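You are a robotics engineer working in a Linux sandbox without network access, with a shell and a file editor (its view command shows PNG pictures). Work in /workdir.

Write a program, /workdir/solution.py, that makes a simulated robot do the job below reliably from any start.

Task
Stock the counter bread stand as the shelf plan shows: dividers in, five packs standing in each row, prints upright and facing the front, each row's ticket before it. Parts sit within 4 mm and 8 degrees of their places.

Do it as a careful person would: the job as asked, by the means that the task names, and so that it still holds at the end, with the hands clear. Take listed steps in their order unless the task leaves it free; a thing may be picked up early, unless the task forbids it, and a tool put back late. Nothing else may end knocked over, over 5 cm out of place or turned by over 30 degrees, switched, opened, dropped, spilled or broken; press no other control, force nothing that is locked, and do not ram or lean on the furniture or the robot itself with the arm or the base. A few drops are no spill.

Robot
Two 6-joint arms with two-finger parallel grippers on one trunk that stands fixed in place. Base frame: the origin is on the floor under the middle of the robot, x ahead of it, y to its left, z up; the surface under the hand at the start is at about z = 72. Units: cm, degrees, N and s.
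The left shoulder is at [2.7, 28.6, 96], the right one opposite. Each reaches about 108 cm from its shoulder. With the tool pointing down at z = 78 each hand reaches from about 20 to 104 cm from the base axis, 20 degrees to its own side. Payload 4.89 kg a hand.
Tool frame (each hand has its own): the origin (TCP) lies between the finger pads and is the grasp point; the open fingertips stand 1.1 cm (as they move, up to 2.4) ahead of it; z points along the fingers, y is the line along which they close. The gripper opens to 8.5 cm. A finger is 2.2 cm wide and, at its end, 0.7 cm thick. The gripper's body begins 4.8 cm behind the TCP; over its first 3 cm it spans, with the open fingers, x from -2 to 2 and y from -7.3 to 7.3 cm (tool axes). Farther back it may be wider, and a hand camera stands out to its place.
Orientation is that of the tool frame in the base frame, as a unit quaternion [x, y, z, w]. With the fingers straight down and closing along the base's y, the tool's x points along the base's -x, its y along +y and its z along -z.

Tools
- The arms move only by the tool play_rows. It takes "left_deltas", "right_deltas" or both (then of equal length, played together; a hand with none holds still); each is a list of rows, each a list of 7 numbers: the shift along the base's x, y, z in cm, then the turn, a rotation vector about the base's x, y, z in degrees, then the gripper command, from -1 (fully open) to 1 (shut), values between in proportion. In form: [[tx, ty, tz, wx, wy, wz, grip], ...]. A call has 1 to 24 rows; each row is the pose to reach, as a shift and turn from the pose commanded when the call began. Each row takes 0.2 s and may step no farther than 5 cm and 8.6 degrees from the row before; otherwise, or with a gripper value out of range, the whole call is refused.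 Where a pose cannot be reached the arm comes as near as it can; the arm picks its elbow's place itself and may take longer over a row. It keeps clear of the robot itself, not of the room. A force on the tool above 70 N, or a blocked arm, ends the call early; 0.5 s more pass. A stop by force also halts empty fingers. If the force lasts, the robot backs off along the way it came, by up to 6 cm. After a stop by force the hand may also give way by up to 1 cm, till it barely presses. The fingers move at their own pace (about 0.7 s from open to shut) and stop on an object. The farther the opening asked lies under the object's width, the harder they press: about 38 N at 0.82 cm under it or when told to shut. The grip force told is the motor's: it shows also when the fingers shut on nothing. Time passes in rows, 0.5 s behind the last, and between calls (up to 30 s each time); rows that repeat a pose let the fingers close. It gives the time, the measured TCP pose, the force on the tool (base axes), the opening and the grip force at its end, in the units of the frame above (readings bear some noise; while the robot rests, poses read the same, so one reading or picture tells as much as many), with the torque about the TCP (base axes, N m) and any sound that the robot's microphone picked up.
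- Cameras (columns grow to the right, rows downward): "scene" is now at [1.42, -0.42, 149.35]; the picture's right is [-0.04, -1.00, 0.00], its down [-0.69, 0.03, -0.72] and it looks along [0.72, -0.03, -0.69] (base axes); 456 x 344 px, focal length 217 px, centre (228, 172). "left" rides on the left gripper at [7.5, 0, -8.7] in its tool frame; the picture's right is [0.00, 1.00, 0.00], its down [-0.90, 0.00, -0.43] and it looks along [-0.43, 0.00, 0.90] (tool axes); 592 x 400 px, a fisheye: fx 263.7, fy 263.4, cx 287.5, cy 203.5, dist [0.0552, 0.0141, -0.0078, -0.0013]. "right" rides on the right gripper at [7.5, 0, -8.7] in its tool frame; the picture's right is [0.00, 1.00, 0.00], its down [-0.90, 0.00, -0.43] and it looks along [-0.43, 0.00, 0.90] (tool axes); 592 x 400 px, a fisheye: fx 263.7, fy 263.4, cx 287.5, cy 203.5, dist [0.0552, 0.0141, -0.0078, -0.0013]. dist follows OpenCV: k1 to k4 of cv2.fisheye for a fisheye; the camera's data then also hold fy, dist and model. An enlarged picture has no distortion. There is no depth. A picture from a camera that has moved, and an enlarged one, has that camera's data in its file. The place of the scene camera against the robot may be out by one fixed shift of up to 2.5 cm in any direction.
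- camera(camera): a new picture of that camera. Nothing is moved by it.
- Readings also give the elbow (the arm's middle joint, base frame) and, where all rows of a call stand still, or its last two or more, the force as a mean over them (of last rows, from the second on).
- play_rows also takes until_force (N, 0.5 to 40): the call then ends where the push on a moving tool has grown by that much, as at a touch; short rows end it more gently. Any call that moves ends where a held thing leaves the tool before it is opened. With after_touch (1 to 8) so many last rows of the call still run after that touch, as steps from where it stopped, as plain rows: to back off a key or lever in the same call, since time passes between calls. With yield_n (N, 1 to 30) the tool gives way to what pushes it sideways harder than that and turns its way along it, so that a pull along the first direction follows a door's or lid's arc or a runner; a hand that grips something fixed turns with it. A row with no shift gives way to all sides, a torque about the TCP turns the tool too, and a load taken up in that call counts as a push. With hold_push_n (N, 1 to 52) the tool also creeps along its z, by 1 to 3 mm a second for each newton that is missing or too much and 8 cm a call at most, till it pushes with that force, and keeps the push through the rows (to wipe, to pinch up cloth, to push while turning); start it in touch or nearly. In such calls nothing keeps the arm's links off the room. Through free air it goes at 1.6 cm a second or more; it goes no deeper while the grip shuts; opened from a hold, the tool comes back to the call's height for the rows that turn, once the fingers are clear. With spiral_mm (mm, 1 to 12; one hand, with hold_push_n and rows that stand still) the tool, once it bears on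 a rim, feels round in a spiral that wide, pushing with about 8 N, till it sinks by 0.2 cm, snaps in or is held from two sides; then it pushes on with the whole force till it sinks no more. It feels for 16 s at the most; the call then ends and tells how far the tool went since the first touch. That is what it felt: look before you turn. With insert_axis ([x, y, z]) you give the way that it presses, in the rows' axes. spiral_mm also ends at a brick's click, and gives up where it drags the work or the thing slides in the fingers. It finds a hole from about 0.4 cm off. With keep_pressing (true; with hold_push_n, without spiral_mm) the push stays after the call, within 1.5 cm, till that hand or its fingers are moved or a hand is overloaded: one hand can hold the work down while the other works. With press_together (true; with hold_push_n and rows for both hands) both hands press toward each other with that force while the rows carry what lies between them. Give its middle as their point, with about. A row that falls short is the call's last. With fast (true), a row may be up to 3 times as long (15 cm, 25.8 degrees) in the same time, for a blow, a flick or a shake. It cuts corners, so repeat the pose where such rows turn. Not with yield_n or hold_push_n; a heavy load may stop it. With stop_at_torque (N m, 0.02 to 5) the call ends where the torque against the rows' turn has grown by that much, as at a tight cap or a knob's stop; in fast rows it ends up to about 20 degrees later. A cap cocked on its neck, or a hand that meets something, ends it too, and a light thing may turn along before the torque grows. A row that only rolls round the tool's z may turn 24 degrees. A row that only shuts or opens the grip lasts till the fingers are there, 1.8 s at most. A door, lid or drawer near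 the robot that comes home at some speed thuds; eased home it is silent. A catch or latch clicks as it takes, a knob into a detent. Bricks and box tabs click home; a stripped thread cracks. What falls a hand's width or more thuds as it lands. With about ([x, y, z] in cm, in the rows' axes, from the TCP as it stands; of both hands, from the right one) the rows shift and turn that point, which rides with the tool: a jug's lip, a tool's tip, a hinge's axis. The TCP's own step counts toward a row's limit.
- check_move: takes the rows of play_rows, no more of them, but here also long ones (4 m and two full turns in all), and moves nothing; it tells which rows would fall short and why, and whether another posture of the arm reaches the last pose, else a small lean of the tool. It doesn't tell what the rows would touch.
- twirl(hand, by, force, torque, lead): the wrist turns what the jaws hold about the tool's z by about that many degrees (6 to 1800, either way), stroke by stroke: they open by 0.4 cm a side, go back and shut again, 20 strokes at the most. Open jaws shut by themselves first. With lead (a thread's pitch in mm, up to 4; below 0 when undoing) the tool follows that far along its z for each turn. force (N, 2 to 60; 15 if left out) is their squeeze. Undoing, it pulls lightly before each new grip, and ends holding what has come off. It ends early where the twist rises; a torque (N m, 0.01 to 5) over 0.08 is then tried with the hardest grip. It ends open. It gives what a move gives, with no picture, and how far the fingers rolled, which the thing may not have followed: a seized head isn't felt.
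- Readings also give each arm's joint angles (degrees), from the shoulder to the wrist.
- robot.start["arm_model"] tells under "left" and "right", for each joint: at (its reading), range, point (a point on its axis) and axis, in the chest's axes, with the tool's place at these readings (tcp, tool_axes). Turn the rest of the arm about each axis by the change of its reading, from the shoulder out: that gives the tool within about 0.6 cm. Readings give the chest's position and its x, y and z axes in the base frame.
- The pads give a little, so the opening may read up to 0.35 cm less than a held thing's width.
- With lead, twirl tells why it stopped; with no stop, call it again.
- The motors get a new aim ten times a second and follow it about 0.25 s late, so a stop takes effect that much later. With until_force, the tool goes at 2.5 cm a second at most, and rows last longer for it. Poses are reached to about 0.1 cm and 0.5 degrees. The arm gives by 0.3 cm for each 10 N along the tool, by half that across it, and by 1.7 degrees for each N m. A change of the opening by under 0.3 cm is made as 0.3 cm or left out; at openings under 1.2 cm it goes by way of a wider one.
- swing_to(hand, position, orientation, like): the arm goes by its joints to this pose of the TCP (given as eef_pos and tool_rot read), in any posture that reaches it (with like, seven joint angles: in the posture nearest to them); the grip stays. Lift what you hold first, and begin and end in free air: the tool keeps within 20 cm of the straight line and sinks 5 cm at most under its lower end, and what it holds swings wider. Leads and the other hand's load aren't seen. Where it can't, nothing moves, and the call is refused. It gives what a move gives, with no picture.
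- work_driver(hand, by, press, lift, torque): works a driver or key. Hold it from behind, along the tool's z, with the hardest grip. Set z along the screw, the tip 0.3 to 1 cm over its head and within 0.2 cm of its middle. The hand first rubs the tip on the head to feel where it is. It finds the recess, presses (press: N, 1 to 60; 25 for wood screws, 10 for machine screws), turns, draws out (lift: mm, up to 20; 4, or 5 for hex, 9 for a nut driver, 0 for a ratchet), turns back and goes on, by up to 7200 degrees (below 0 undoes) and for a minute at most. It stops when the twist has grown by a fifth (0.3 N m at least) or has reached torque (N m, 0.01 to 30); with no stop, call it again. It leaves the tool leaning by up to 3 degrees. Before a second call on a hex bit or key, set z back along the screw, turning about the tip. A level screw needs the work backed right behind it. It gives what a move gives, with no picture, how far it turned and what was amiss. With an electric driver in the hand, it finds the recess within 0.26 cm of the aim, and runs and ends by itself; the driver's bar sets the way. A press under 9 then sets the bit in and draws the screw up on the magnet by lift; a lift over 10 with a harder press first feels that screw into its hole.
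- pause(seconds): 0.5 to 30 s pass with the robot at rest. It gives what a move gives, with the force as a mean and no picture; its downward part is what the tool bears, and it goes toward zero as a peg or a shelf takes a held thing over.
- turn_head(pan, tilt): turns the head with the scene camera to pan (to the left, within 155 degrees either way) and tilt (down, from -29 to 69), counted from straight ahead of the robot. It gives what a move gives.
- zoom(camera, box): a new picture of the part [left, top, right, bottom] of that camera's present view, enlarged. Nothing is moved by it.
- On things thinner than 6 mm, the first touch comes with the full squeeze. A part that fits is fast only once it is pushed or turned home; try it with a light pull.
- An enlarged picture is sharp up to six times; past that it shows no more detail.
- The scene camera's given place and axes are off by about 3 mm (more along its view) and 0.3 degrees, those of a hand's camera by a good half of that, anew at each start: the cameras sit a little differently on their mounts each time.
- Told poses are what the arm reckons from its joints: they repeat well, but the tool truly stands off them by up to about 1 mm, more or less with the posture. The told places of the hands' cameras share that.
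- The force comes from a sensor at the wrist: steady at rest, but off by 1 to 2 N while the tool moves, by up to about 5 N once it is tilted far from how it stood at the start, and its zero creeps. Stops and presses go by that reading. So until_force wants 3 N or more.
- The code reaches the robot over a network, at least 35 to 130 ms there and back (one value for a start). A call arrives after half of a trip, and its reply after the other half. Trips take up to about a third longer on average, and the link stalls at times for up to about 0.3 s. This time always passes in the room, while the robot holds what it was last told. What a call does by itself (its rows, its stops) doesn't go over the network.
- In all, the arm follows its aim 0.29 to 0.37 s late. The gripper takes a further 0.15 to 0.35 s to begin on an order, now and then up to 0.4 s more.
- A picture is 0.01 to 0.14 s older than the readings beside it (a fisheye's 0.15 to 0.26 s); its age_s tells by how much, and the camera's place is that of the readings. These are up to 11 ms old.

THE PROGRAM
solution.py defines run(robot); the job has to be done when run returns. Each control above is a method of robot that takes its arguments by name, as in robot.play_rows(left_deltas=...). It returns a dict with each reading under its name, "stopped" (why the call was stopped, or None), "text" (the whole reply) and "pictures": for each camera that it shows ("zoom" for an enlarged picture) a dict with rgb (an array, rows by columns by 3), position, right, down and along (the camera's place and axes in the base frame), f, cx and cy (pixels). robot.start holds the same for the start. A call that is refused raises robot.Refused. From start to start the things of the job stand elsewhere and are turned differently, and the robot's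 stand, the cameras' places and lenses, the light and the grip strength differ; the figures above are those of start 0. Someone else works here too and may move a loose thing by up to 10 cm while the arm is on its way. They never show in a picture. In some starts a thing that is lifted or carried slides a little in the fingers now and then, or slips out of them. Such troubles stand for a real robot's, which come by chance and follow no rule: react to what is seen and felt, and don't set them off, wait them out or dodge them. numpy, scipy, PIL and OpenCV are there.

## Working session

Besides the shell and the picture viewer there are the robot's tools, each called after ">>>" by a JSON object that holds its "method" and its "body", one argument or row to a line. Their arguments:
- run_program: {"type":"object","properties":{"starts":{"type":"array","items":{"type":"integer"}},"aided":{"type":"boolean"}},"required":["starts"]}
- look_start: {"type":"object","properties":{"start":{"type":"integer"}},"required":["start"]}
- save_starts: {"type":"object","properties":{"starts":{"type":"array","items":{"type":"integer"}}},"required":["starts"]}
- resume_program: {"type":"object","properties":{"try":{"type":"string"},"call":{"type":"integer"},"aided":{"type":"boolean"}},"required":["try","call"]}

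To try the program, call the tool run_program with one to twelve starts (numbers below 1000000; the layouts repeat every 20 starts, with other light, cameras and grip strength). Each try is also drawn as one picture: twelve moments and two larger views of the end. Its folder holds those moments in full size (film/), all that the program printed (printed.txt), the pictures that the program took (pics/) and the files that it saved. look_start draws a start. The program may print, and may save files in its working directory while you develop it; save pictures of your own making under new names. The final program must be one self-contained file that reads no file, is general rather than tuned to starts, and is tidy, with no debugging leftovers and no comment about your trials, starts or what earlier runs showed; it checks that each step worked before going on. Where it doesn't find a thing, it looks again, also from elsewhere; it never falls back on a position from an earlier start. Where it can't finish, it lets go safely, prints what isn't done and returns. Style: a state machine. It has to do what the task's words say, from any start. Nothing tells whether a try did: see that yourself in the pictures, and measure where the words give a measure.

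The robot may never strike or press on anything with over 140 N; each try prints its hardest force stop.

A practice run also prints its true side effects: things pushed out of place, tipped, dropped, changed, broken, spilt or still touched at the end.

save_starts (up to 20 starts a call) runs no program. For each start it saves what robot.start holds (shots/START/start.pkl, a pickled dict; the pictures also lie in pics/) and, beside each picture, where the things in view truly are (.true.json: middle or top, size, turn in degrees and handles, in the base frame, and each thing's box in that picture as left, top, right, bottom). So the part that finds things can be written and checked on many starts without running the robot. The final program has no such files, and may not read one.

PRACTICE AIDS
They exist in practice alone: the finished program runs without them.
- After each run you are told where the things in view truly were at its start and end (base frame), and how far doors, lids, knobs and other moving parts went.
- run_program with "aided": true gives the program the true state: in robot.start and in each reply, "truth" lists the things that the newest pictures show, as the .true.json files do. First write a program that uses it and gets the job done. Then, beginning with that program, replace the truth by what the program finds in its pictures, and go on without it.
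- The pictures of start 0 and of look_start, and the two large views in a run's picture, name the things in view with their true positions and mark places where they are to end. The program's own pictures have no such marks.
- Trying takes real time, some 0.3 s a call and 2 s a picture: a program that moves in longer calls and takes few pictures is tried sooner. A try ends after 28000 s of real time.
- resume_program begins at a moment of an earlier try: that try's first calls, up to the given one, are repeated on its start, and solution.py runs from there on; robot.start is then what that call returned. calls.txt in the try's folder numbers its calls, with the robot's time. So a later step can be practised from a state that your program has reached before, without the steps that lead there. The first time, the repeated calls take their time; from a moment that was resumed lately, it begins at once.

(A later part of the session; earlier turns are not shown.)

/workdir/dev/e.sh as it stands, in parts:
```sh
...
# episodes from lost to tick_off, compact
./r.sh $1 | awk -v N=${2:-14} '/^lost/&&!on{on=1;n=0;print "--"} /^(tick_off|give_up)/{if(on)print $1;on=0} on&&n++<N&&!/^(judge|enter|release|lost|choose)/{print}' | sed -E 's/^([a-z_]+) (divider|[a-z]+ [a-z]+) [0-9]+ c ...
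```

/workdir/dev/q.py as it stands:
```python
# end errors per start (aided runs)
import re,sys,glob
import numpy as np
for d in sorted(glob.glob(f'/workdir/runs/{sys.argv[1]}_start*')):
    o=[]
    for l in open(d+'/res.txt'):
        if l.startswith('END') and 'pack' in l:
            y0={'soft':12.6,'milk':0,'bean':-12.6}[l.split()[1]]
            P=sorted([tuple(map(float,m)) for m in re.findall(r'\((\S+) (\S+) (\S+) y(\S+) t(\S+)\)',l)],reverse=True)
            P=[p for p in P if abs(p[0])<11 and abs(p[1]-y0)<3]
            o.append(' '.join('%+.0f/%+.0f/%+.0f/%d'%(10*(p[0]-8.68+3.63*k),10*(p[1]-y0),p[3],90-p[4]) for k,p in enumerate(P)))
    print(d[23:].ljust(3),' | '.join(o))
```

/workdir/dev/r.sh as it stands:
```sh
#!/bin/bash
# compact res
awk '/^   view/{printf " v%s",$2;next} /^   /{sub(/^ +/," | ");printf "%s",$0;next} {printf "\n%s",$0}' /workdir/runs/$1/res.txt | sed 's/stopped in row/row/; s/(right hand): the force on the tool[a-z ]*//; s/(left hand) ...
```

>>> {"method": "run_program", "body": {
  "starts": [40,41,42,43,44,45,46,47,48,49,50,51]
}}

```text
start 40: the program ran to its end; ended at 1055 s after 505 calls; force stops 0; side effects: none; picture: runs/030_start40/film.png
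truly, at the start (base frame, cm): counter bread stand middle [76.9, -5.4, 76.0], turned -95.0 degrees; row divider middle [80.9, -47.7, 75.3], turned -74.0 degrees; row divider middle [81.9, -51.1, 75.3], turned -74.0 degrees; fresh soft roll pack middle [68.1, -35.3, 75.7], turned -86.0 degrees; fresh soft roll pack middle [73.3, -34.9, 75.7], turned -86.0 degrees; fresh soft roll pack middle [78.5, -34.4, 75.7], turned -86.0 degrees; fresh soft roll pack middle [83.7, -34.0, 75.7], turned -86.0 degrees; fresh soft roll pack middle [88.8, -33.6, 75.7], turned -86.0 degrees; soft roll ticket middle [98.6, -41.4, 75.0], turned -122.0 degrees; fresh milk roll pack middle [69.3, 40.8, 75.7], turned -88.0 degrees; fresh milk roll pack middle [74.5, 41.0, 75.7], turned -88.0 degrees; fresh milk roll pack middle [79.6, 41.3, 75.7], turned -88.0 degrees; fresh milk roll pack middle [84.8, 41.5, 75.7], turned -88.0 degrees; fresh milk roll pack middle [89.9, 41.8, 75.7], turned -88.0 degrees; milk roll ticket middle [106.7, -28.5, 75.0], turned -122.0 degrees; fresh bean roll pack middle [69.8, 28.3, 75.7], turned -88.0 degrees
truly, at the end (base frame, cm): counter bread stand middle [76.9, -5.4, 76.0], turned -95.0 degrees; row divider middle [79.3, 0.6, 76.9], turned -95.0 degrees; row divider middle [78.3, -11.9, 76.9], turned -95.0 degrees; fresh soft roll pack middle [86.7, 6.5, 77.7], turned -95.0 degrees; fresh soft roll pack middle [83.1, 6.6, 77.7], turned -95.0 degrees; fresh soft roll pack middle [79.5, 6.9, 77.7], turned -94.0 degrees; fresh soft roll pack middle [75.9, 7.2, 77.7], turned -94.0 degrees; fresh soft roll pack middle [72.3, 7.6, 77.7], turned -94.0 degrees; soft roll ticket middle [65.8, 8.1, 75.0], turned -95.0 degrees; fresh milk roll pack middle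 [85.6, -6.4, 77.7], turned -95.0 degrees; fresh milk roll pack middle [82.0, -5.8, 77.7], turned -93.0 degrees; fresh milk roll pack middle [78.4, -5.6, 77.7], turned -94.0 degrees; fresh milk roll pack middle [74.9, -5.1, 77.7], turned -93.0 degrees; fresh milk roll pack middle [71.2, -4.8, 77.7], turned -93.0 degrees; milk roll ticket middle [64.0, -11.2, 75.6], turned 82.0 degrees; fresh bean roll pack middle [84.6, -18.7, 77.7], turned -95.0 degrees
Trouble: no hand can bring the blue ticket to its place.
Not done: blue ticket.

start 41: the program ran to its end; ended at 1022 s after 482 calls; force stops 0; side effects: none; picture: runs/030_start41/film.png
truly, at the start (base frame, cm): counter bread stand middle [83.8, -2.8, 76.0], turned -90.0 degrees; row divider middle [74.5, -49.7, 75.3], turned -102.0 degrees; row divider middle [73.7, -53.2, 75.3], turned -102.0 degrees; fresh soft roll pack middle [62.1, -34.8, 75.7], turned -94.0 degrees; fresh soft roll pack middle [67.3, -35.1, 75.7], turned -94.0 degrees; fresh soft roll pack middle [72.5, -35.4, 75.7], turned -94.0 degrees; fresh soft roll pack middle [77.7, -35.7, 75.7], turned -94.0 degrees; fresh soft roll pack middle [82.8, -36.0, 75.7], turned -94.0 degrees; soft roll ticket middle [96.5, -42.3, 75.0], turned -108.0 degrees; fresh milk roll pack middle [65.0, 38.3, 75.7], turned -76.0 degrees; fresh milk roll pack middle [70.0, 39.6, 75.7], turned -76.0 degrees; fresh milk roll pack middle [75.0, 40.8, 75.7], turned -76.0 degrees; fresh milk roll pack middle [80.1, 42.1, 75.7], turned -76.0 degrees; fresh milk roll pack middle [85.0, 43.4, 75.7], turned -77.0 degrees; milk roll ticket middle [101.2, -27.8, 75.0], turned -108.0 degrees; fresh bean roll pack middle [68.0, 26.2, 75.7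], turned -76.0 degrees
truly, at the end (base frame, cm): counter bread stand middle [83.8, -2.8, 76.0], turned -90.0 degrees; row divider middle [85.7, 3.4, 76.9], turned -90.0 degrees; row divider middle [85.7, -9.2, 76.9], turned -90.0 degrees; fresh soft roll pack middle [92.5, 9.7, 77.7], turned -90.0 degrees; fresh soft roll pack middle [88.9, 9.8, 77.7], turned -90.0 degrees; fresh soft roll pack middle [85.3, 9.7, 77.7], turned -89.0 degrees; fresh soft roll pack middle [81.7, 9.7, 77.7], turned -89.0 degrees; fresh soft roll pack middle [78.1, 9.7, 77.7], turned -89.0 degrees; soft roll ticket middle [71.5, 9.7, 75.0], turned -90.0 degrees; fresh milk roll pack middle [92.5, -2.8, 77.7], turned -90.0 degrees; fresh milk roll pack middle [88.9, -2.8, 77.7], turned -88.0 degrees; fresh milk roll pack middle [85.3, -2.9, 77.7], turned -88.0 degrees; fresh milk roll pack middle [81.7, -2.9, 77.7], turned -88.0 degrees; fresh milk roll pack middle [78.1, -2.8, 77.7], turned -87.0 degrees; milk roll ticket middle [71.5, -2.8, 75.0], turned -89.0 degrees; fresh bean roll pack middle [92.5, -15.5, 77.7], turned -90.0 degrees
The stand is stocked.

start 42: the program ran to its end; ended at 1017 s after 464 calls; force stops 0; side effects: none; picture: runs/030_start42/film.png
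truly, at the start (base frame, cm): counter bread stand middle [71.9, 0.7, 76.0], turned -93.0 degrees; row divider middle [71.8, -44.5, 75.3], turned -78.0 degrees; row divider middle [72.5, -48.1, 75.3], turned -78.0 degrees; fresh soft roll pack middle [59.1, -28.6, 75.7], turned -96.0 degrees; fresh soft roll pack middle [64.3, -29.1, 75.7], turned -95.0 degrees; fresh soft roll pack middle [69.4, -29.5, 75.7], turned -95.0 degrees; fresh soft roll pack middle [74.6, -30.0, 75.7], turned -96.0 degrees; fresh soft roll pack middle [79.7, -30.4, 75.7], turned -96.0 degrees; soft roll ticket middle [89.2, -46.0, 75.0], turned -92.0 degrees; fresh milk roll pack middle [73.2, 46.4, 75.7], turned -102.0 degrees; fresh milk roll pack middle [78.3, 45.3, 75.7], turned -102.0 degrees; fresh milk roll pack middle [83.4, 44.3, 75.7], turned -102.0 degrees; fresh milk roll pack middle [88.5, 43.2, 75.7], turned -102.0 degrees; fresh milk roll pack middle [93.5, 42.2, 75.7], turned -103.0 degrees; milk roll ticket middle [89.7, -30.8, 75.0], turned -92.0 degrees; fresh bean roll pack middle [70.7, 34.1, 75.7], turned -102.0 degrees
truly, at the end (base frame, cm): counter bread stand middle [71.9, 0.7, 76.0], turned -93.0 degrees; row divider middle [74.1, 7.0, 76.9], turned -93.0 degrees; row divider middle [73.4, -5.6, 76.9], turned -93.0 degrees; fresh soft roll pack middle [81.3, 12.9, 77.7], turned -93.0 degrees; fresh soft roll pack middle [77.7, 12.9, 77.7], turned -93.0 degrees; fresh soft roll pack middle [74.1, 13.2, 77.7], turned -92.0 degrees; fresh soft roll pack middle [70.5, 13.6, 77.7], turned -92.0 degrees; fresh soft roll pack middle [66.9, 13.6, 77.7], turned -92.0 degrees; soft roll ticket middle [60.4, 14.0, 75.0], turned -93.0 degrees; fresh milk roll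 pack middle [80.5, 0.4, 77.7], turned -92.0 degrees; fresh milk roll pack middle [76.9, 0.6, 77.7], turned -92.0 degrees; fresh milk roll pack middle [73.4, 0.9, 77.7], turned -91.0 degrees; fresh milk roll pack middle [69.8, 0.9, 77.7], turned -90.0 degrees; fresh milk roll pack middle [66.2, 1.2, 77.7], turned -91.0 degrees; milk roll ticket middle [59.7, 1.4, 75.0], turned -93.0 degrees; fresh bean roll pack middle [79.8, -12.2, 77.7], turned -92.0 degrees
The stand is stocked.

start 43: the program ran to its end; ended at 1533 s after 697 calls; force stops 0; side effects: none; picture: runs/030_start43/film.png
truly, at the start (base frame, cm): counter bread stand middle [82.2, 1.1, 76.0], turned 170.0 degrees; row divider middle [79.6, -39.8, 75.3], turned -81.0 degrees; row divider middle [80.2, -43.4, 75.3], turned -81.0 degrees; fresh soft roll pack middle [67.1, -25.4, 75.7], turned -87.0 degrees; fresh soft roll pack middle [72.3, -25.1, 75.7], turned -87.0 degrees; fresh soft roll pack middle [77.5, -24.7, 75.7], turned -87.0 degrees; fresh soft roll pack middle [82.6, -24.4, 75.7], turned -87.0 degrees; fresh soft roll pack middle [87.7, -24.1, 75.7], turned -87.0 degrees; soft roll ticket middle [98.0, -35.4, 75.0], turned -123.0 degrees; fresh milk roll pack middle [73.0, 43.1, 75.7], turned -91.0 degrees; fresh milk roll pack middle [78.2, 43.0, 75.7], turned -92.0 degrees; fresh milk roll pack middle [83.4, 42.9, 75.7], turned -91.0 degrees; fresh milk roll pack middle [88.6, 42.8, 75.7], turned -91.0 degrees; fresh milk roll pack middle [93.7, 42.7, 75.7], turned -92.0 degrees; milk roll ticket middle [106.3, -22.6, 75.0], turned -123.0 degrees; fresh bean roll pack middle [72.7, 30.6, 75.7], turned -91.0 degrees
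truly, at the end (base frame, cm): counter bread stand middle [82.2, 1.1, 76.0], turned 170.0 degrees; row divider middle [88.1, -1.8, 76.9], turned -10.0 degrees; row divider middle [75.7, 0.4, 76.9], turned 170.0 degrees; fresh soft roll pack middle [93.5, -8.7, 77.7], turned 167.0 degrees; fresh soft roll pack middle [71.0, 10.1, 77.7], turned 173.0 degrees; fresh soft roll pack middle [77.2, -24.8, 75.7], turned -88.0 degrees; fresh soft roll pack middle [82.4, -24.4, 75.7], turned -88.0 degrees; fresh soft roll pack middle [87.4, -24.1, 75.7], turned -88.0 degrees; soft roll ticket middle [96.7, 11.1, 75.0], turned 170.0 degrees; fresh milk roll pack middle [80.8, -6.6, 77.7], turned 168.0 degrees; fresh milk roll pack middle [77.2, 42.8, 75.7], turned -92.0 degrees; fresh milk roll pack middle [83.1, 42.9, 75.7], turned -92.0 degrees; fresh milk roll pack middle [88.3, 42.8, 75.7], turned -92.0 degrees; fresh milk roll pack middle [93.4, 42.6, 75.7], turned -92.0 degrees; milk roll ticket middle [84.2, 13.2, 75.0], turned 170.0 degrees; fresh bean roll pack middle [68.4, -4.9, 77.4], turned 173.0 degrees
Trouble: the step 'carry' does not succeed.
Trouble: the step 'carry' does not succeed.
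Trouble: the step 'carry' does not succeed.
Not done: green pack, green pack, green pack, green pack, green pack, pink pack, pink pack, pink pack, pink pack, blue pack, blue pack, blue pack, blue pack, blue pack.

start 44: the program ran to its end; ended at 1348 s after 600 calls; force stops 0; side effects: none; picture: runs/030_start44/film.png
truly, at the start (base frame, cm): counter bread stand middle [78.3, -0.5, 76.0], turned -171.0 degrees; row divider middle [71.1, -39.1, 75.3], turned -118.0 degrees; row divider middle [69.4, -42.3, 75.3], turned -118.0 degrees; fresh soft roll pack middle [60.6, -24.9, 75.7], turned -90.0 degrees; fresh soft roll pack middle [65.8, -24.8, 75.7], turned -90.0 degrees; fresh soft roll pack middle [71.0, -24.7, 75.7], turned -90.0 degrees; fresh soft roll pack middle [76.2, -24.7, 75.7], turned -90.0 degrees; fresh soft roll pack middle [81.3, -24.6, 75.7], turned -90.0 degrees; soft roll ticket middle [95.4, -38.7, 75.0], turned -86.0 degrees; fresh milk roll pack middle [71.6, 41.9, 75.7], turned -82.0 degrees; fresh milk roll pack middle [76.8, 42.7, 75.7], turned -82.0 degrees; fresh milk roll pack middle [81.9, 43.4, 75.7], turned -82.0 degrees; fresh milk roll pack middle [87.0, 44.2, 75.7], turned -82.0 degrees; fresh milk roll pack middle [92.1, 44.9, 75.7], turned -83.0 degrees; milk roll ticket middle [94.3, -23.6, 75.0], turned -86.0 degrees; fresh bean roll pack middle [73.4, 29.5, 75.7], turned -82.0 degrees
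truly, at the end (base frame, cm): counter bread stand middle [78.3, -0.5, 76.0], turned -171.0 degrees; row divider middle [84.8, -1.3, 76.9], turned -171.0 degrees; row divider middle [72.3, -3.3, 76.9], turned -171.0 degrees; fresh soft roll pack middle [92.1, -7.1, 77.7], turned -172.0 degrees; fresh soft roll pack middle [91.6, -3.5, 77.7], turned -170.0 degrees; fresh soft roll pack middle [91.1, 0.0, 77.7], turned -170.0 degrees; fresh soft roll pack middle [90.3, 3.5, 77.7], turned -171.0 degrees; fresh soft roll pack middle [89.9, 7.1, 77.7], turned -171.0 degrees; soft roll ticket middle [88.7, 13.6, 75.0], turned -171.0 degrees; fresh milk roll pack middle [79.7, -9.1, 77.7], turned -171.0 degrees; fresh milk roll pack middle [79.2, -5.5, 77.7], turned -170.0 degrees; fresh milk roll pack middle [78.5, -1.9, 77.7], turned -170.0 degrees; fresh milk roll pack middle [78.0, 1.6, 77.7], turned -170.0 degrees; fresh milk roll pack middle [77.4, 5.2, 77.7], turned -169.0 degrees; milk roll ticket middle [76.4, 11.6, 75.0], turned -171.0 degrees; fresh bean roll pack middle [67.1, -11.1, 77.7], turned -171.0 degrees
The stand is stocked.

start 45: the program ran to its end; ended at 1055 s after 464 calls; force stops 0; side effects: none; picture: runs/030_start45/film.png
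truly, at the start (base frame, cm): counter bread stand middle [69.8, -15.9, 76.0], turned -89.0 degrees; row divider middle [68.3, -59.9, 75.3], turned -97.0 degrees; row divider middle [67.8, -63.5, 75.3], turned -97.0 degrees; fresh soft roll pack middle [57.2, -45.4, 75.7], turned -89.0 degrees; fresh soft roll pack middle [62.4, -45.4, 75.7], turned -89.0 degrees; fresh soft roll pack middle [67.6, -45.3, 75.7], turned -89.0 degrees; fresh soft roll pack middle [72.8, -45.2, 75.7], turned -89.0 degrees; fresh soft roll pack middle [77.9, -45.1, 75.7], turned -90.0 degrees; soft roll ticket middle [91.4, -56.2, 75.0], turned -117.0 degrees; fresh milk roll pack middle [58.0, 26.0, 75.7], turned -67.0 degrees; fresh milk roll pack middle [62.8, 28.0, 75.7], turned -67.0 degrees; fresh milk roll pack middle [67.6, 30.1, 75.7], turned -67.0 degrees; fresh milk roll pack middle [72.3, 32.1, 75.7], turned -67.0 degrees; fresh milk roll pack middle [77.0, 34.1, 75.7], turned -68.0 degrees; milk roll ticket middle [98.4, -42.7, 75.0], turned -117.0 degrees; fresh bean roll pack middle [62.9, 14.5, 75.7], turned -67.0 degrees
truly, at the end (base frame, cm): counter bread stand middle [69.8, -15.9, 76.0], turned -89.0 degrees; row divider middle [71.5, -9.6, 76.9], turned -89.0 degrees; row divider middle [71.7, -22.2, 76.9], turned -89.0 degrees; fresh soft roll pack middle [78.3, -3.2, 77.7], turned -89.0 degrees; fresh soft roll pack middle [74.7, -3.4, 77.7], turned -89.0 degrees; fresh soft roll pack middle [71.1, -3.3, 77.7], turned -88.0 degrees; fresh soft roll pack middle [67.5, -3.3, 77.7], turned -88.0 degrees; fresh soft roll pack middle [63.9, -3.4, 77.7], turned -88.0 degrees; soft roll ticket middle [57.4, -3.5, 75.0], turned -89.0 degrees; fresh milk roll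 pack middle [78.5, -15.8, 77.7], turned -89.0 degrees; fresh milk roll pack middle [74.8, -15.8, 77.7], turned -88.0 degrees; fresh milk roll pack middle [71.3, -15.9, 77.7], turned -88.0 degrees; fresh milk roll pack middle [67.6, -15.9, 77.7], turned -87.0 degrees; fresh milk roll pack middle [64.1, -15.9, 77.7], turned -87.0 degrees; milk roll ticket middle [57.5, -16.0, 75.0], turned -89.0 degrees; fresh bean roll pack middle [78.7, -28.4, 77.7], turned -90.0 degrees
The stand is stocked.

start 46: the program ran to its end; ended at 1071 s after 490 calls; force stops 0; side effects: none; picture: runs/030_start46/film.png
truly, at the start (base frame, cm): counter bread stand middle [72.2, -11.1, 76.0], turned -88.0 degrees; row divider middle [73.4, -54.4, 75.3], turned -71.0 degrees; row divider middle [74.6, -57.8, 75.3], turned -71.0 degrees; fresh soft roll pack middle [63.5, -38.8, 75.7], turned -90.0 degrees; fresh soft roll pack middle [68.7, -38.8, 75.7], turned -90.0 degrees; fresh soft roll pack middle [73.9, -38.8, 75.7], turned -90.0 degrees; fresh soft roll pack middle [79.1, -38.8, 75.7], turned -90.0 degrees; fresh soft roll pack middle [84.2, -38.8, 75.7], turned -91.0 degrees; soft roll ticket middle [92.9, -40.6, 75.0], turned -83.0 degrees; fresh milk roll pack middle [76.3, 36.0, 75.7], turned -102.0 degrees; fresh milk roll pack middle [81.4, 35.0, 75.7], turned -102.0 degrees; fresh milk roll pack middle [86.5, 34.0, 75.7], turned -101.0 degrees; fresh milk roll pack middle [91.6, 32.9, 75.7], turned -102.0 degrees; fresh milk roll pack middle [96.6, 32.0, 75.7], turned -102.0 degrees; milk roll ticket middle [91.1, -25.5, 75.0], turned -83.0 degrees; fresh bean roll pack middle [73.8, 23.7, 75.7], turned -102.0 degrees
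truly, at the end (base frame, cm): counter bread stand middle [72.2, -11.1, 76.0], turned -88.0 degrees; row divider middle [73.9, -4.8, 76.9], turned -88.0 degrees; row divider middle [74.3, -17.4, 76.9], turned -88.0 degrees; fresh soft roll pack middle [80.6, 1.6, 77.7], turned -88.0 degrees; fresh soft roll pack middle [77.0, 1.6, 77.7], turned -87.0 degrees; fresh soft roll pack middle [73.4, 1.4, 77.7], turned -87.0 degrees; fresh soft roll pack middle [69.8, 1.4, 77.7], turned -87.0 degrees; fresh soft roll pack middle [66.2, 1.4, 77.7], turned -87.0 degrees; soft roll ticket middle [59.6, 1.1, 75.0], turned -88.0 degrees; fresh milk roll pack middle [80.9, -11.0, 77.7], turned -88.0 degrees; fresh milk roll pack middle [77.3, -11.0, 77.7], turned -88.0 degrees; fresh milk roll pack middle [73.7, -11.1, 77.7], turned -87.0 degrees; fresh milk roll pack middle [70.1, -11.3, 77.7], turned -88.0 degrees; fresh milk roll pack middle [66.5, -11.3, 77.7], turned -87.0 degrees; milk roll ticket middle [60.0, -11.5, 75.0], turned -88.0 degrees; fresh bean roll pack middle [81.3, -23.5, 77.7], turned -88.0 degrees
The stand is stocked.

start 47: the program ran to its end; ended at 988 s after 453 calls; force stops 0; side effects: none; picture: runs/030_start47/film.png
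truly, at the start (base frame, cm): counter bread stand middle [70.8, -8.8, 76.0], turned -93.0 degrees; row divider middle [68.4, -53.5, 75.3], turned -70.0 degrees; row divider middle [69.6, -56.9, 75.3], turned -70.0 degrees; fresh soft roll pack middle [59.9, -40.7, 75.7], turned -88.0 degrees; fresh soft roll pack middle [65.1, -40.4, 75.7], turned -87.0 degrees; fresh soft roll pack middle [70.3, -40.1, 75.7], turned -87.0 degrees; fresh soft roll pack middle [75.5, -39.9, 75.7], turned -88.0 degrees; fresh soft roll pack middle [80.6, -39.6, 75.7], turned -88.0 degrees; soft roll ticket middle [88.4, -49.8, 75.0], turned -86.0 degrees; fresh milk roll pack middle [64.6, 37.5, 75.7], turned -98.0 degrees; fresh milk roll pack middle [69.7, 36.8, 75.7], turned -98.0 degrees; fresh milk roll pack middle [74.9, 36.1, 75.7], turned -98.0 degrees; fresh milk roll pack middle [80.0, 35.4, 75.7], turned -98.0 degrees; fresh milk roll pack middle [85.1, 34.8, 75.7], turned -99.0 degrees; milk roll ticket middle [87.3, -34.6, 75.0], turned -86.0 degrees; fresh bean roll pack middle [62.9, 25.1, 75.7], turned -98.0 degrees
truly, at the end (base frame, cm): counter bread stand middle [70.8, -8.8, 76.0], turned -93.0 degrees; row divider middle [73.0, -2.7, 76.9], turned -93.0 degrees; row divider middle [72.3, -15.3, 76.9], turned -93.0 degrees; fresh soft roll pack middle [80.2, 3.2, 77.7], turned -93.0 degrees; fresh soft roll pack middle [76.6, 3.5, 77.7], turned -93.0 degrees; fresh soft roll pack middle [73.0, 3.6, 77.7], turned -92.0 degrees; fresh soft roll pack middle [69.4, 3.8, 77.7], turned -92.0 degrees; fresh soft roll pack middle [65.8, 4.0, 77.7], turned -91.0 degrees; soft roll ticket middle [59.3, 4.4, 75.0], turned -93.0 degrees; fresh milk roll pack middle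 [79.5, -9.3, 77.7], turned -94.0 degrees; fresh milk roll pack middle [75.9, -9.1, 77.7], turned -92.0 degrees; fresh milk roll pack middle [72.3, -8.9, 77.7], turned -91.0 degrees; fresh milk roll pack middle [68.7, -8.7, 77.7], turned -91.0 degrees; fresh milk roll pack middle [65.2, -8.4, 77.7], turned -91.0 degrees; milk roll ticket middle [58.6, -8.2, 75.0], turned -93.0 degrees; fresh bean roll pack middle [78.8, -21.9, 77.7], turned -93.0 degrees
The stand is stocked.

start 48: the program ran to its end; ended at 1020 s after 475 calls; force stops 0; side effects: none; picture: runs/030_start48/film.png
truly, at the start (base frame, cm): counter bread stand middle [71.2, 1.5, 76.0], turned -87.0 degrees; row divider middle [72.1, -42.3, 75.3], turned -95.0 degrees; row divider middle [71.8, -45.8, 75.3], turned -95.0 degrees; fresh soft roll pack middle [59.4, -28.4, 75.7], turned -98.0 degrees; fresh soft roll pack middle [64.5, -29.0, 75.7], turned -97.0 degrees; fresh soft roll pack middle [69.7, -29.7, 75.7], turned -97.0 degrees; fresh soft roll pack middle [74.8, -30.3, 75.7], turned -98.0 degrees; fresh soft roll pack middle [79.9, -30.9, 75.7], turned -98.0 degrees; soft roll ticket middle [90.6, -35.7, 75.0], turned -89.0 degrees; fresh milk roll pack middle [62.7, 42.6, 75.7], turned -72.0 degrees; fresh milk roll pack middle [67.6, 44.2, 75.7], turned -72.0 degrees; fresh milk roll pack middle [72.5, 45.8, 75.7], turned -72.0 degrees; fresh milk roll pack middle [77.5, 47.5, 75.7], turned -72.0 degrees; fresh milk roll pack middle [82.3, 49.1, 75.7], turned -72.0 degrees; milk roll ticket middle [90.2, -20.5, 75.0], turned -89.0 degrees; fresh bean roll pack middle [66.6, 30.7, 75.7], turned -72.0 degrees
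truly, at the end (base frame, cm): counter bread stand middle [71.2, 1.5, 76.0], turned -87.0 degrees; row divider middle [72.7, 7.9, 76.9], turned -87.0 degrees; row divider middle [73.4, -4.7, 76.9], turned -87.0 degrees; fresh soft roll pack middle [79.3, 14.5, 77.7], turned -88.0 degrees; fresh soft roll pack middle [75.6, 14.3, 77.7], turned -86.0 degrees; fresh soft roll pack middle [72.1, 14.1, 77.7], turned -86.0 degrees; fresh soft roll pack middle [68.5, 13.9, 77.7], turned -86.0 degrees; fresh soft roll pack middle [64.9, 13.8, 77.7], turned -86.0 degrees; soft roll ticket middle [58.3, 13.4, 75.0], turned -87.0 degrees; fresh milk roll pack middle [79.9, 1.9, 77.7], turned -87.0 degrees; fresh milk roll pack middle [76.3, 1.8, 77.7], turned -86.0 degrees; fresh milk roll pack middle [72.7, 1.6, 77.7], turned -85.0 degrees; fresh milk roll pack middle [69.1, 1.4, 77.7], turned -85.0 degrees; fresh milk roll pack middle [65.5, 1.2, 77.7], turned -85.0 degrees; milk roll ticket middle [58.9, 0.8, 75.0], turned -87.0 degrees; fresh bean roll pack middle [80.5, -10.5, 77.7], turned -86.0 degrees
The stand is stocked.

start 49: the program ran to its end; ended at 1039 s after 461 calls; force stops 0; side effects: none; picture: runs/030_start49/film.png
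truly, at the start (base frame, cm): counter bread stand middle [71.9, -9.8, 76.0], turned -98.0 degrees; row divider middle [64.5, -49.4, 75.3], turned -100.0 degrees; row divider middle [63.9, -53.0, 75.3], turned -100.0 degrees; fresh soft roll pack middle [52.5, -39.0, 75.7], turned -91.0 degrees; fresh soft roll pack middle [57.7, -39.1, 75.7], turned -91.0 degrees; fresh soft roll pack middle [62.9, -39.2, 75.7], turned -91.0 degrees; fresh soft roll pack middle [68.1, -39.3, 75.7], turned -91.0 degrees; fresh soft roll pack middle [73.2, -39.3, 75.7], turned -92.0 degrees; soft roll ticket middle [92.3, -51.3, 75.0], turned -71.0 degrees; fresh milk roll pack middle [63.7, 32.4, 75.7], turned -81.0 degrees; fresh milk roll pack middle [68.8, 33.3, 75.7], turned -81.0 degrees; fresh milk roll pack middle [73.9, 34.1, 75.7], turned -81.0 degrees; fresh milk roll pack middle [79.1, 34.9, 75.7], turned -81.0 degrees; fresh milk roll pack middle [84.1, 35.7, 75.7], turned -82.0 degrees; milk roll ticket middle [87.3, -36.9, 75.0], turned -71.0 degrees; fresh bean roll pack middle [65.6, 20.1, 75.7], turned -81.0 degrees
truly, at the end (base frame, cm): counter bread stand middle [71.9, -9.8, 76.0], turned -98.0 degrees; row divider middle [74.6, -3.8, 76.9], turned -97.0 degrees; row divider middle [73.0, -16.3, 76.9], turned -98.0 degrees; fresh soft roll pack middle [82.2, 1.5, 77.7], turned -98.0 degrees; fresh soft roll pack middle [78.6, 1.9, 77.7], turned -96.0 degrees; fresh soft roll pack middle [75.1, 2.4, 77.7], turned -96.0 degrees; fresh soft roll pack middle [71.5, 2.9, 77.7], turned -96.0 degrees; fresh soft roll pack middle [68.0, 3.4, 77.7], turned -96.0 degrees; soft roll ticket middle [61.4, 4.4, 75.0], turned -97.0 degrees; fresh milk roll pack middle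 [80.5, -11.0, 77.7], turned -97.0 degrees; fresh milk roll pack middle [77.0, -10.5, 77.7], turned -97.0 degrees; fresh milk roll pack middle [73.4, -10.0, 77.7], turned -96.0 degrees; fresh milk roll pack middle [69.8, -9.5, 77.7], turned -96.0 degrees; fresh milk roll pack middle [66.3, -8.9, 77.7], turned -95.0 degrees; milk roll ticket middle [59.7, -8.2, 75.0], turned -97.0 degrees; fresh bean roll pack middle [78.9, -23.5, 77.7], turned -98.0 degrees
The stand is stocked.

start 50: the program ran to its end; ended at 1020 s after 472 calls; force stops 0; side effects: none; picture: runs/030_start50/film.png
truly, at the start (base frame, cm): counter bread stand middle [70.7, -14.0, 76.0], turned -96.0 degrees; row divider middle [66.7, -53.9, 75.3], turned -89.0 degrees; row divider middle [66.7, -57.5, 75.3], turned -89.0 degrees; fresh soft roll pack middle [53.5, -43.8, 75.7], turned -90.0 degrees; fresh soft roll pack middle [58.7, -43.8, 75.7], turned -90.0 degrees; fresh soft roll pack middle [63.9, -43.8, 75.7], turned -90.0 degrees; fresh soft roll pack middle [69.1, -43.8, 75.7], turned -90.0 degrees; fresh soft roll pack middle [74.2, -43.8, 75.7], turned -91.0 degrees; soft roll ticket middle [81.4, -58.9, 75.0], turned -93.0 degrees; fresh milk roll pack middle [60.1, 27.3, 75.7], turned -72.0 degrees; fresh milk roll pack middle [65.1, 28.9, 75.7], turned -72.0 degrees; fresh milk roll pack middle [70.0, 30.5, 75.7], turned -72.0 degrees; fresh milk roll pack middle [74.9, 32.1, 75.7], turned -72.0 degrees; fresh milk roll pack middle [79.8, 33.7, 75.7], turned -73.0 degrees; milk roll ticket middle [82.1, -43.7, 75.0], turned -93.0 degrees; fresh bean roll pack middle [64.0, 15.4, 75.7], turned -72.0 degrees
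truly, at the end (base frame, cm): counter bread stand middle [70.7, -14.0, 76.0], turned -96.0 degrees; row divider middle [73.2, -7.9, 76.9], turned -96.0 degrees; row divider middle [71.8, -20.4, 76.9], turned -96.0 degrees; fresh soft roll pack middle [80.7, -2.4, 77.7], turned -96.0 degrees; fresh soft roll pack middle [77.1, -2.1, 77.7], turned -96.0 degrees; fresh soft roll pack middle [73.5, -1.7, 77.7], turned -95.0 degrees; fresh soft roll pack middle [70.0, -1.2, 77.7], turned -95.0 degrees; fresh soft roll pack middle [66.4, -0.8, 77.7], turned -95.0 degrees; soft roll ticket middle [59.9, -0.2, 75.0], turned -97.0 degrees; fresh milk roll pack middle [79.4, -14.9, 77.7], turned -97.0 degrees; fresh milk roll pack middle [75.8, -14.7, 77.7], turned -96.0 degrees; fresh milk roll pack middle [72.2, -14.2, 77.7], turned -97.0 degrees; fresh milk roll pack middle [68.5, -13.7, 77.7], turned -94.0 degrees; fresh milk roll pack middle [65.0, -13.2, 77.7], turned -94.0 degrees; milk roll ticket middle [58.5, -12.6, 75.0], turned -96.0 degrees; fresh bean roll pack middle [78.0, -27.4, 77.7], turned -96.0 degrees
The stand is stocked.

start 51: the program ran to its end; ended at 1117 s after 512 calls; force stops 0; side effects: none; picture: runs/030_start51/film.png
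truly, at the start (base frame, cm): counter bread stand middle [70.8, -4.8, 76.0], turned -91.0 degrees; row divider middle [63.6, -45.7, 75.3], turned -85.0 degrees; row divider middle [63.9, -49.3, 75.3], turned -85.0 degrees; fresh soft roll pack middle [58.1, -34.1, 75.7], turned -90.0 degrees; fresh soft roll pack middle [63.3, -34.0, 75.7], turned -90.0 degrees; fresh soft roll pack middle [68.5, -34.0, 75.7], turned -90.0 degrees; fresh soft roll pack middle [73.7, -34.0, 75.7], turned -90.0 degrees; fresh soft roll pack middle [78.8, -34.0, 75.7], turned -91.0 degrees; soft roll ticket middle [89.3, -40.8, 75.0], turned -93.0 degrees; fresh milk roll pack middle [59.9, 38.4, 75.7], turned -73.0 degrees; fresh milk roll pack middle [64.9, 39.9, 75.7], turned -74.0 degrees; fresh milk roll pack middle [69.8, 41.4, 75.7], turned -73.0 degrees; fresh milk roll pack middle [74.8, 42.9, 75.7], turned -73.0 degrees; fresh milk roll pack middle [79.7, 44.4, 75.7], turned -74.0 degrees; milk roll ticket middle [90.1, -25.6, 75.0], turned -93.0 degrees; fresh bean roll pack middle [63.5, 26.4, 75.7], turned -73.0 degrees
truly, at the end (base frame, cm): counter bread stand middle [70.8, -4.8, 76.0], turned -91.0 degrees; row divider middle [72.9, 1.5, 76.9], turned -91.0 degrees; row divider middle [72.6, -11.1, 76.9], turned -91.0 degrees; fresh soft roll pack middle [79.9, 7.6, 77.7], turned -92.0 degrees; fresh soft roll pack middle [76.3, 7.7, 77.7], turned -92.0 degrees; fresh soft roll pack middle [72.7, 7.8, 77.7], turned -91.0 degrees; fresh soft roll pack middle [69.1, 7.9, 77.7], turned -90.0 degrees; fresh soft roll pack middle [65.5, 7.9, 77.7], turned -91.0 degrees; soft roll ticket middle [58.9, 8.1, 75.0], turned -91.0 degrees; fresh milk roll pack middle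 [79.5, -4.9, 77.7], turned -92.0 degrees; fresh milk roll pack middle [75.9, -4.9, 77.7], turned -90.0 degrees; fresh milk roll pack middle [72.3, -4.7, 77.7], turned -90.0 degrees; fresh milk roll pack middle [68.7, -4.6, 77.7], turned -90.0 degrees; fresh milk roll pack middle [65.1, -4.6, 77.7], turned -90.0 degrees; milk roll ticket middle [58.6, -4.5, 75.0], turned -91.0 degrees; fresh bean roll pack middle [79.2, -17.6, 77.7], turned -91.0 degrees
The stand is stocked.
```

```bash
cd /workdir/dev; python s.py 030 | cut -c1-260; python q.py 030 | cut -c1-200
```

```text
030_start40 find 7 appr 23 grasp 22 lean 0 0 | sag@0:1.03 stop:carry@10 lost@10 slide@10:-0.2/0.37 stop:enter@18 THUD@18 back_out@18 lost@18 give_up@18
030_start41 find 7 appr 21 grasp 21 lean 0 0 |
030_start42 find 7 appr 20 grasp 20 lean 0 0 |
030_start43 find 7 appr 35 grasp 32 lean 0 0 | back_out@0 stop:grasp@2 stop:grasp@2 stop:grasp@2 stop:carry@2 lost@2 slide@2:0.0/0.36 back_out@2 slide@2:-0.0/0.34 back_out@2 slide@2:-0.2/0.29 back_out@2 back_out@2 back_out@2
030_start44 find 7 appr 24 grasp 24 lean 0 0 | sag@0:0.86 stop:lean@2 stop:lean@2 stop:carry@18 THUD@18 lost@18
030_start45 find 7 appr 20 grasp 20 lean 0 0 | slide@19:0.7/0.85
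030_start46 find 8 appr 22 grasp 22 lean 0 0 | stop:carry@2 lost@2 stop:carry@10 lost@10
030_start47 find 7 appr 20 grasp 20 lean 0 0 | slide@16:0.1/0.37
030_start48 find 7 appr 21 grasp 21 lean 0 0 | stop:carry@2 lost@2 stop:lean@2 slide@6:0.7/0.73
030_start49 find 7 appr 20 grasp 20 lean 0 0 |
030_start50 find 7 appr 20 grasp 20 lean 0 0 |
030_start51 find 7 appr 21 grasp 21 lean 0 0 | sag@0:0.98 back_out@0 sag@0:7.99 back_out@0 sag@0:2.56 back_out@0 sag@0:7.22 back_out@0 sag@0:6.99 back_out@0 sag@0:1.53 stop:carry@6 lost@6 slide@19:0.6/0.92
40  
41  
42  
43  
44  
45  
46  
47  
48  
49  
50  
51  
```

```bash
cd /workdir/dev; ./r.sh 030_start43 | sed -n 22,62p | sed -E 's/ t [0-9.]+//; s/part (divider|[a-z]+ [a-z]+)//; s/roll,lean/rl/; s/truetilt/tt/' | cut -c1-220
```

```text
feel_wall divider 0 call 62 | STOP call 64 row 21 ([87.96, -2.3, 82.33], [0.3, 1.4, 0.2]) | wall 0.36 [0.3 1.4 0.2] | STOP call 65 stopped in row 5 (right hand): the force on the tool changed ([87.96, -2.3, 82.32], [0.7,
insert divider 0 call 65 | in [-0.04 0.11 -0.02] [0.7 3.6 5.1] 
release divider 0 call 67
verify divider 0 call 69 v12 | stand 0.64 (array([82.11, 1.34, 72.07]), np.float64(-99.9)) |  0.97 at [1.93 6.34 4.89] rl [0. 0.] yaw -179.8 
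judge divider 0 call 70
tick_off divider 0 call 70
choose divider 1 call 70
approach divider 1 call 70 | leg right 0 0.44 0.0 1
aim divider 1 call 71 v13 |  1.0 at [44.12 5.87 3.3 ] rl [-0. 0.] yaw 109.4 
grasp divider 1 call 72 | seize 0 0.29 36.6 [ 0.4 0.6 -0.1]
carry divider 1 call 75
align divider 1 call 77 v14 | stand 0.79 (array([82.2 , 1.17, 71.96]), np.float64(-99.5)) |  0.89 at [ 1.99 -0.18 14.37] rl [-0.3 0.2] yaw -0.4 
enter divider 1 call 78
perch divider 1 call 79 | STOP call 81 row 4 ([75.72, 1.01, 79.89], [-0.3, 0.8, 1.0]) | sag 0.53 [-0.3 0.8 1. ] 
feel_wall divider 1 call 84 | STOP call 86 row 11 ([75.76, 0.78, 82.08], [-1.3, 1.3, -0.6]) | wall -0.19 [-1.3 1.3 -0.6] | STOP call 87 stopped in row 10 (right hand): the force on the tool change ([75.69, 0.46, 82.06], 
insert divider 1 call 88 | in [-0.04 0.12 -0.04] [-6.4 2.4 5. ] 
release divider 1 call 90
verify divider 1 call 92 v15 | stand 0.7 (array([82.07, 1.23, 72.03]), np.float64(-99.5)) |  0.97 at [ 1.93 -6.23 4.9 ] rl [0. 0.] yaw -0.0 
judge divider 1 call 93
tick_off divider 1 call 93
choose green pack 2 call 93
find green pack 2 call 93 v16
approach green pack 2 call 95 | leg right 2 8.83 0.0 5
aim green pack 2 call 96 v17 |  1.0 at [ 28.65 -10.45 3.7 ] rl [ 0.1 15.4] yaw 102.8 
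grasp green pack 2 call 97 | seize 0 3.49 4.7 [ 0.6 0.8 -0.2]
carry green pack 2 call 100
align green pack 2 call 103 v18 | stand 0.96 (array([82.07, 1.24, 72.03]), np.float64(-99.6)) |  0.74 at [ -6.45 -11.98 14.41] rl [0.3 4.5] yaw 0.4 
enter green pack 2 call 104
insert green pack 2 call 105 | STOP call 107 row 4 ([70.49, 10.62, 79.7], [0.8, 0.4, 0.5]) | in [ 0.07 0.7 -0.15] [0.8 0.4 0.5] 
release green pack 2 call 107
verify green pack 2 call 109 v19 | stand 0.88 (array([82.03, 1.22, 72.03]), np.float64(-99.5)) |  0.78 at [ -6.58 -12.63 5.7 ] rl [ 0.1 -4.5] yaw 0.3 
judge green pack 2 call 110
approach green pack 2 call 110 | leg left 16 4.39 0.0 5
aim green pack 2 call 113 v20 |  1.0 at [ -6.63 -12.54 5.71] rl [0.1 0.3] yaw 1.4 
grasp green pack 2 call 114 | seize 0 3.53 6.1 [ 0.1 -1.4 0.3]
carry green pack 2 call 117
align green pack 2 call 119 v21 | stand 0.63 (array([82.31, 1.21, 72.01]), np.float64(-100.0)) |  0.41 at [ 8.01 5.61 14.38] rl [ 0.1 -2.7] yaw 0.3 
enter green pack 2 call 120
insert green pack 2 call 121 | in [ 0.16 0.61 -0.06] [-0.4 -1.2 3.1] 
release green pack 2 call 123
verify green pack 2 call 125 v22 | stand 0.9 (array([82.25, 1.31, 72. ]), np.float64(-100.2)) |  0.63 at [ 7.69 12.83 5.7 ] rl [0. 1.3] yaw 0.2 
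```

```bash
cd /workdir/dev; ls ../runs/030_start43 ../runs/030_start43/film | tr '\n' ' '; cat q.py; ./r.sh 030_start43 | sed -n 63,130p | grep -vE '^(judge|enter|release|choose|carry [a-z]+ [a-z]+ [0-9]+ call [0-9]+ t [0-9.]+$)' | sed -E 's/ t [0-9.]+//; s/part (divider|[a-z]+ [a-z]+)//; s/roll,lean/rl/; s/truetilt/tt/; s/array|np.float64//g' | cut -c1-200
```

```text
../runs/030_start43: calls.txt end.png film film.png log.pkl pics printed.txt res.txt solution.py  ../runs/030_start43/film: 00_0s.png 01_49s.png 02_85s.png 03_146s.png 04_241s.png 05_378s.png 06_533s.png 07_736s.png 08_917s.png 09_1135s.png 10_1326s.png 11_1533s.png # end errors per start (aided runs)
import re,sys,glob
import numpy as np
for d in sorted(glob.glob(f'/workdir/runs/{sys.argv[1]}_start*')):
    o=[]
    for l in open(d+'/res.txt'):
        if l.startswith('END') and 'pack' in l:
            y0={'soft':12.6,'milk':0,'bean':-12.6}[l.split()[1]]
            P=sorted([tuple(map(float,m)) for m in re.findall(r'\((\S+) (\S+) (\S+) y(\S+) t(\S+)\)',l)],reverse=True)
            P=[p for p in P if abs(p[0])<11 and abs(p[1]-y0)<3]
            o.append(' '.join('%+.0f/%+.0f/%+.0f/%d'%(10*(p[0]-8.68+3.63*k),10*(p[1]-y0),p[3],90-p[4]) for k,p in enumerate(P)))
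    print(d[23:].ljust(3),' | '.join(o))
approach green pack 2 call 126 | leg left 16 4.57 0.0 5
aim green pack 2 call 127 v23 |  1.0 at [ 7.69 12.89 5.7 ] rl [0.1 1. ] yaw -0.5 
grasp green pack 2 call 128 | STOP call 130 row 8 ([92.48, -8.27, 81.59], [0.7, -1.0, 0.6]) 
trace green pack 2 call 131 v24 v25 v26 |  36.36 at [ 7.69 12.73 5.87] rl [-2.5 0.9] yaw -0.3 
approach green pack 2 call 137 | leg left 16 7.48 0.91 5
grasp green pack 2 call 138 | seize 0 3.64 4.6 [-0.1 -1.4 -0.3]
align green pack 2 call 155 v27 | stand 0.68 (([82.26, 1.25, 72. ]), (-100.2)) |  0.43 at [ 7.88 5.77 14.11] rl [-0.3 -5.6] yaw -0.7 
insert green pack 2 call 157 | in [ 0.11 0.66 -0.07] [ 0.2 -1.2 2.2] 
verify green pack 2 call 161 v28 | stand 0.84 (([82.24, 1.27, 72. ]), (-100.2)) |  0.58 at [ 7.81 12.88 5.7 ] rl [0. 1.7] yaw -2.0 
approach green pack 2 call 162 | leg left 16 6.58 0.0 5
aim green pack 2 call 163 v29 |  1.0 at [ 7.85 12.94 5.69] rl [0.2 0.9] yaw -2.5 
grasp green pack 2 call 164 | STOP call 166 row 8 ([92.44, -8.38, 81.61], [0.3, -1.2, -0.1]) 
trace green pack 2 call 167 v30 v31 v32 |  38.72 at [ 7.81 12.79 5.85] rl [-2.8 1.8] yaw -1.7 
approach green pack 2 call 173 | leg left 16 9.49 0.91 5
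grasp green pack 2 call 174 | seize 0 3.64 8.0 [-0.1 -0.7 -0.2]
align green pack 2 call 191 v33 | stand 0.68 (([82.22, 1.25, 72. ]), (-100.1)) |  0.4 at [ 7.96 5.73 14.02] rl [-0.1 -6.4] yaw -0.6 
insert green pack 2 call 193 | in [ 0.09 0.65 -0.15] [-0.4 -1.3 0.3] 
verify green pack 2 call 197 v34 | stand 0.81 (([82.23, 1.25, 72. ]), (-100.2)) |  0.58 at [ 7.75 12.85 5.69] rl [0.1 2.9] yaw -2.0 
approach green pack 2 call 198 | leg left 16 8.58 0.0 5
aim green pack 2 call 199 v35 |  1.0 at [ 7.76 12.81 5.68] rl [0.2 0.8] yaw -3.1 
grasp green pack 2 call 200 | STOP call 202 row 9 ([92.35, -8.39, 81.61], [0.3, -1.0, 0.5]) 
trace green pack 2 call 203 v36 v37 v38 |  40.98 at [ 7.78 12.71 5.82] rl [-2.6 1.5] yaw -2.0 
approach green pack 2 call 209
approach green pack 2 call 209 | leg right 2 9.03 0.0 4
aim green pack 2 call 211 v39 |  1.0 at [27.6 -5.42 3.7 ] rl [ 0.1 16.7] yaw 103.5 
grasp green pack 2 call 212 | seize 0 3.49 4.6 [0.6 0.9 0.4]
carry green pack 2 call 215 | STOP call 216 row 5 (right hand): the held thing left the tool; ([71.41, -25.35, 80.82], [0.4, 0.4, -0.2]) 
lost green pack 2 call 216
trace green pack 2 call 216 v40 v41 v42 |  38.9 at [27.79 -6.2 3.99] rl [-1.7 -0.9] yaw 104.2 
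approach green pack 2 call 222 | leg right 2 9.03 0.0 5
grasp green pack 2 call 224 | seize 0 3.49 6.0 [0.6 0.5 0.4]
align green pack 2 call 230 v43 | stand 0.95 (([82.07, 1.22, 72.04]), (-99.5)) |  0.77 at [ -6.69 -11.77 14.07] rl [ 0.3 -2.8] yaw -0.4 
insert green pack 2 call 232 | in [ 0.2 0.77 -0.03] [-0.3 0.2 3.1] 
verify green pack 2 call 236 v44 | stand 0.91 (([82.07, 1.25, 72.04]), (-99.5)) |  0.83 at [ -6.75 -12.56 5.7 ] rl [-0.1 -2.3] yaw 0.0 
approach green pack 2 call 237 | leg left 16 4.39 0.0 5
aim green pack 2 call 240 v45 |  1.0 at [ -6.75 -12.46 5.7 ] rl [-0.2 0.7] yaw 0.3 
grasp green pack 2 call 241 | seize 0 3.53 5.7 [ 0.5 -0.9 0.2]
align green pack 2 call 246 v46 | stand 0.64 (([82.24, 1.16, 72. ]), (-99.9)) |  0.36 at [ 7.86 5.67 14.38] rl [-0.2 -1.9] yaw 0.4 
insert green pack 2 call 248 | STOP call 249 row 4 ([92.62, -8.01, 86.34], [0.0, -0.9, -0.7]) | in [0.46 0.61 6.47] [ 0. -0.9 -0.7] 
back_out green pack 2 call 249
align green pack 2 call 252 v47 | stand 0.69 (([82.26, 1.22, 72. ]), (-100.0)) |  0.34 at [ 7.86 5.81 14.42] rl [-0.1 3.1] yaw 0.2 
insert green pack 2 call 254 | STOP call 255 row 4 ([92.69, -7.63, 86.27], [0.0, -0.6, -0.7]) | in [0.49 0.7 6.47] [ 0. -0.6 -0.7] 
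back_out green pack 2 call 255
align green pack 2 call 258 v48 | stand 0.67 (([82.29, 1.24, 72. ]), (-100.1)) |  0.29 at [ 7.73 5.71 14.62] rl [-0.2 1.9] yaw 0.0 
insert green pack 2 call 260 | STOP call 261 row 4 ([92.39, -7.48, 86.07], [0.1, -0.8, 0.1]) | in [0.45 0.69 6.27] [ 0.1 -0.8 0.1] 
```

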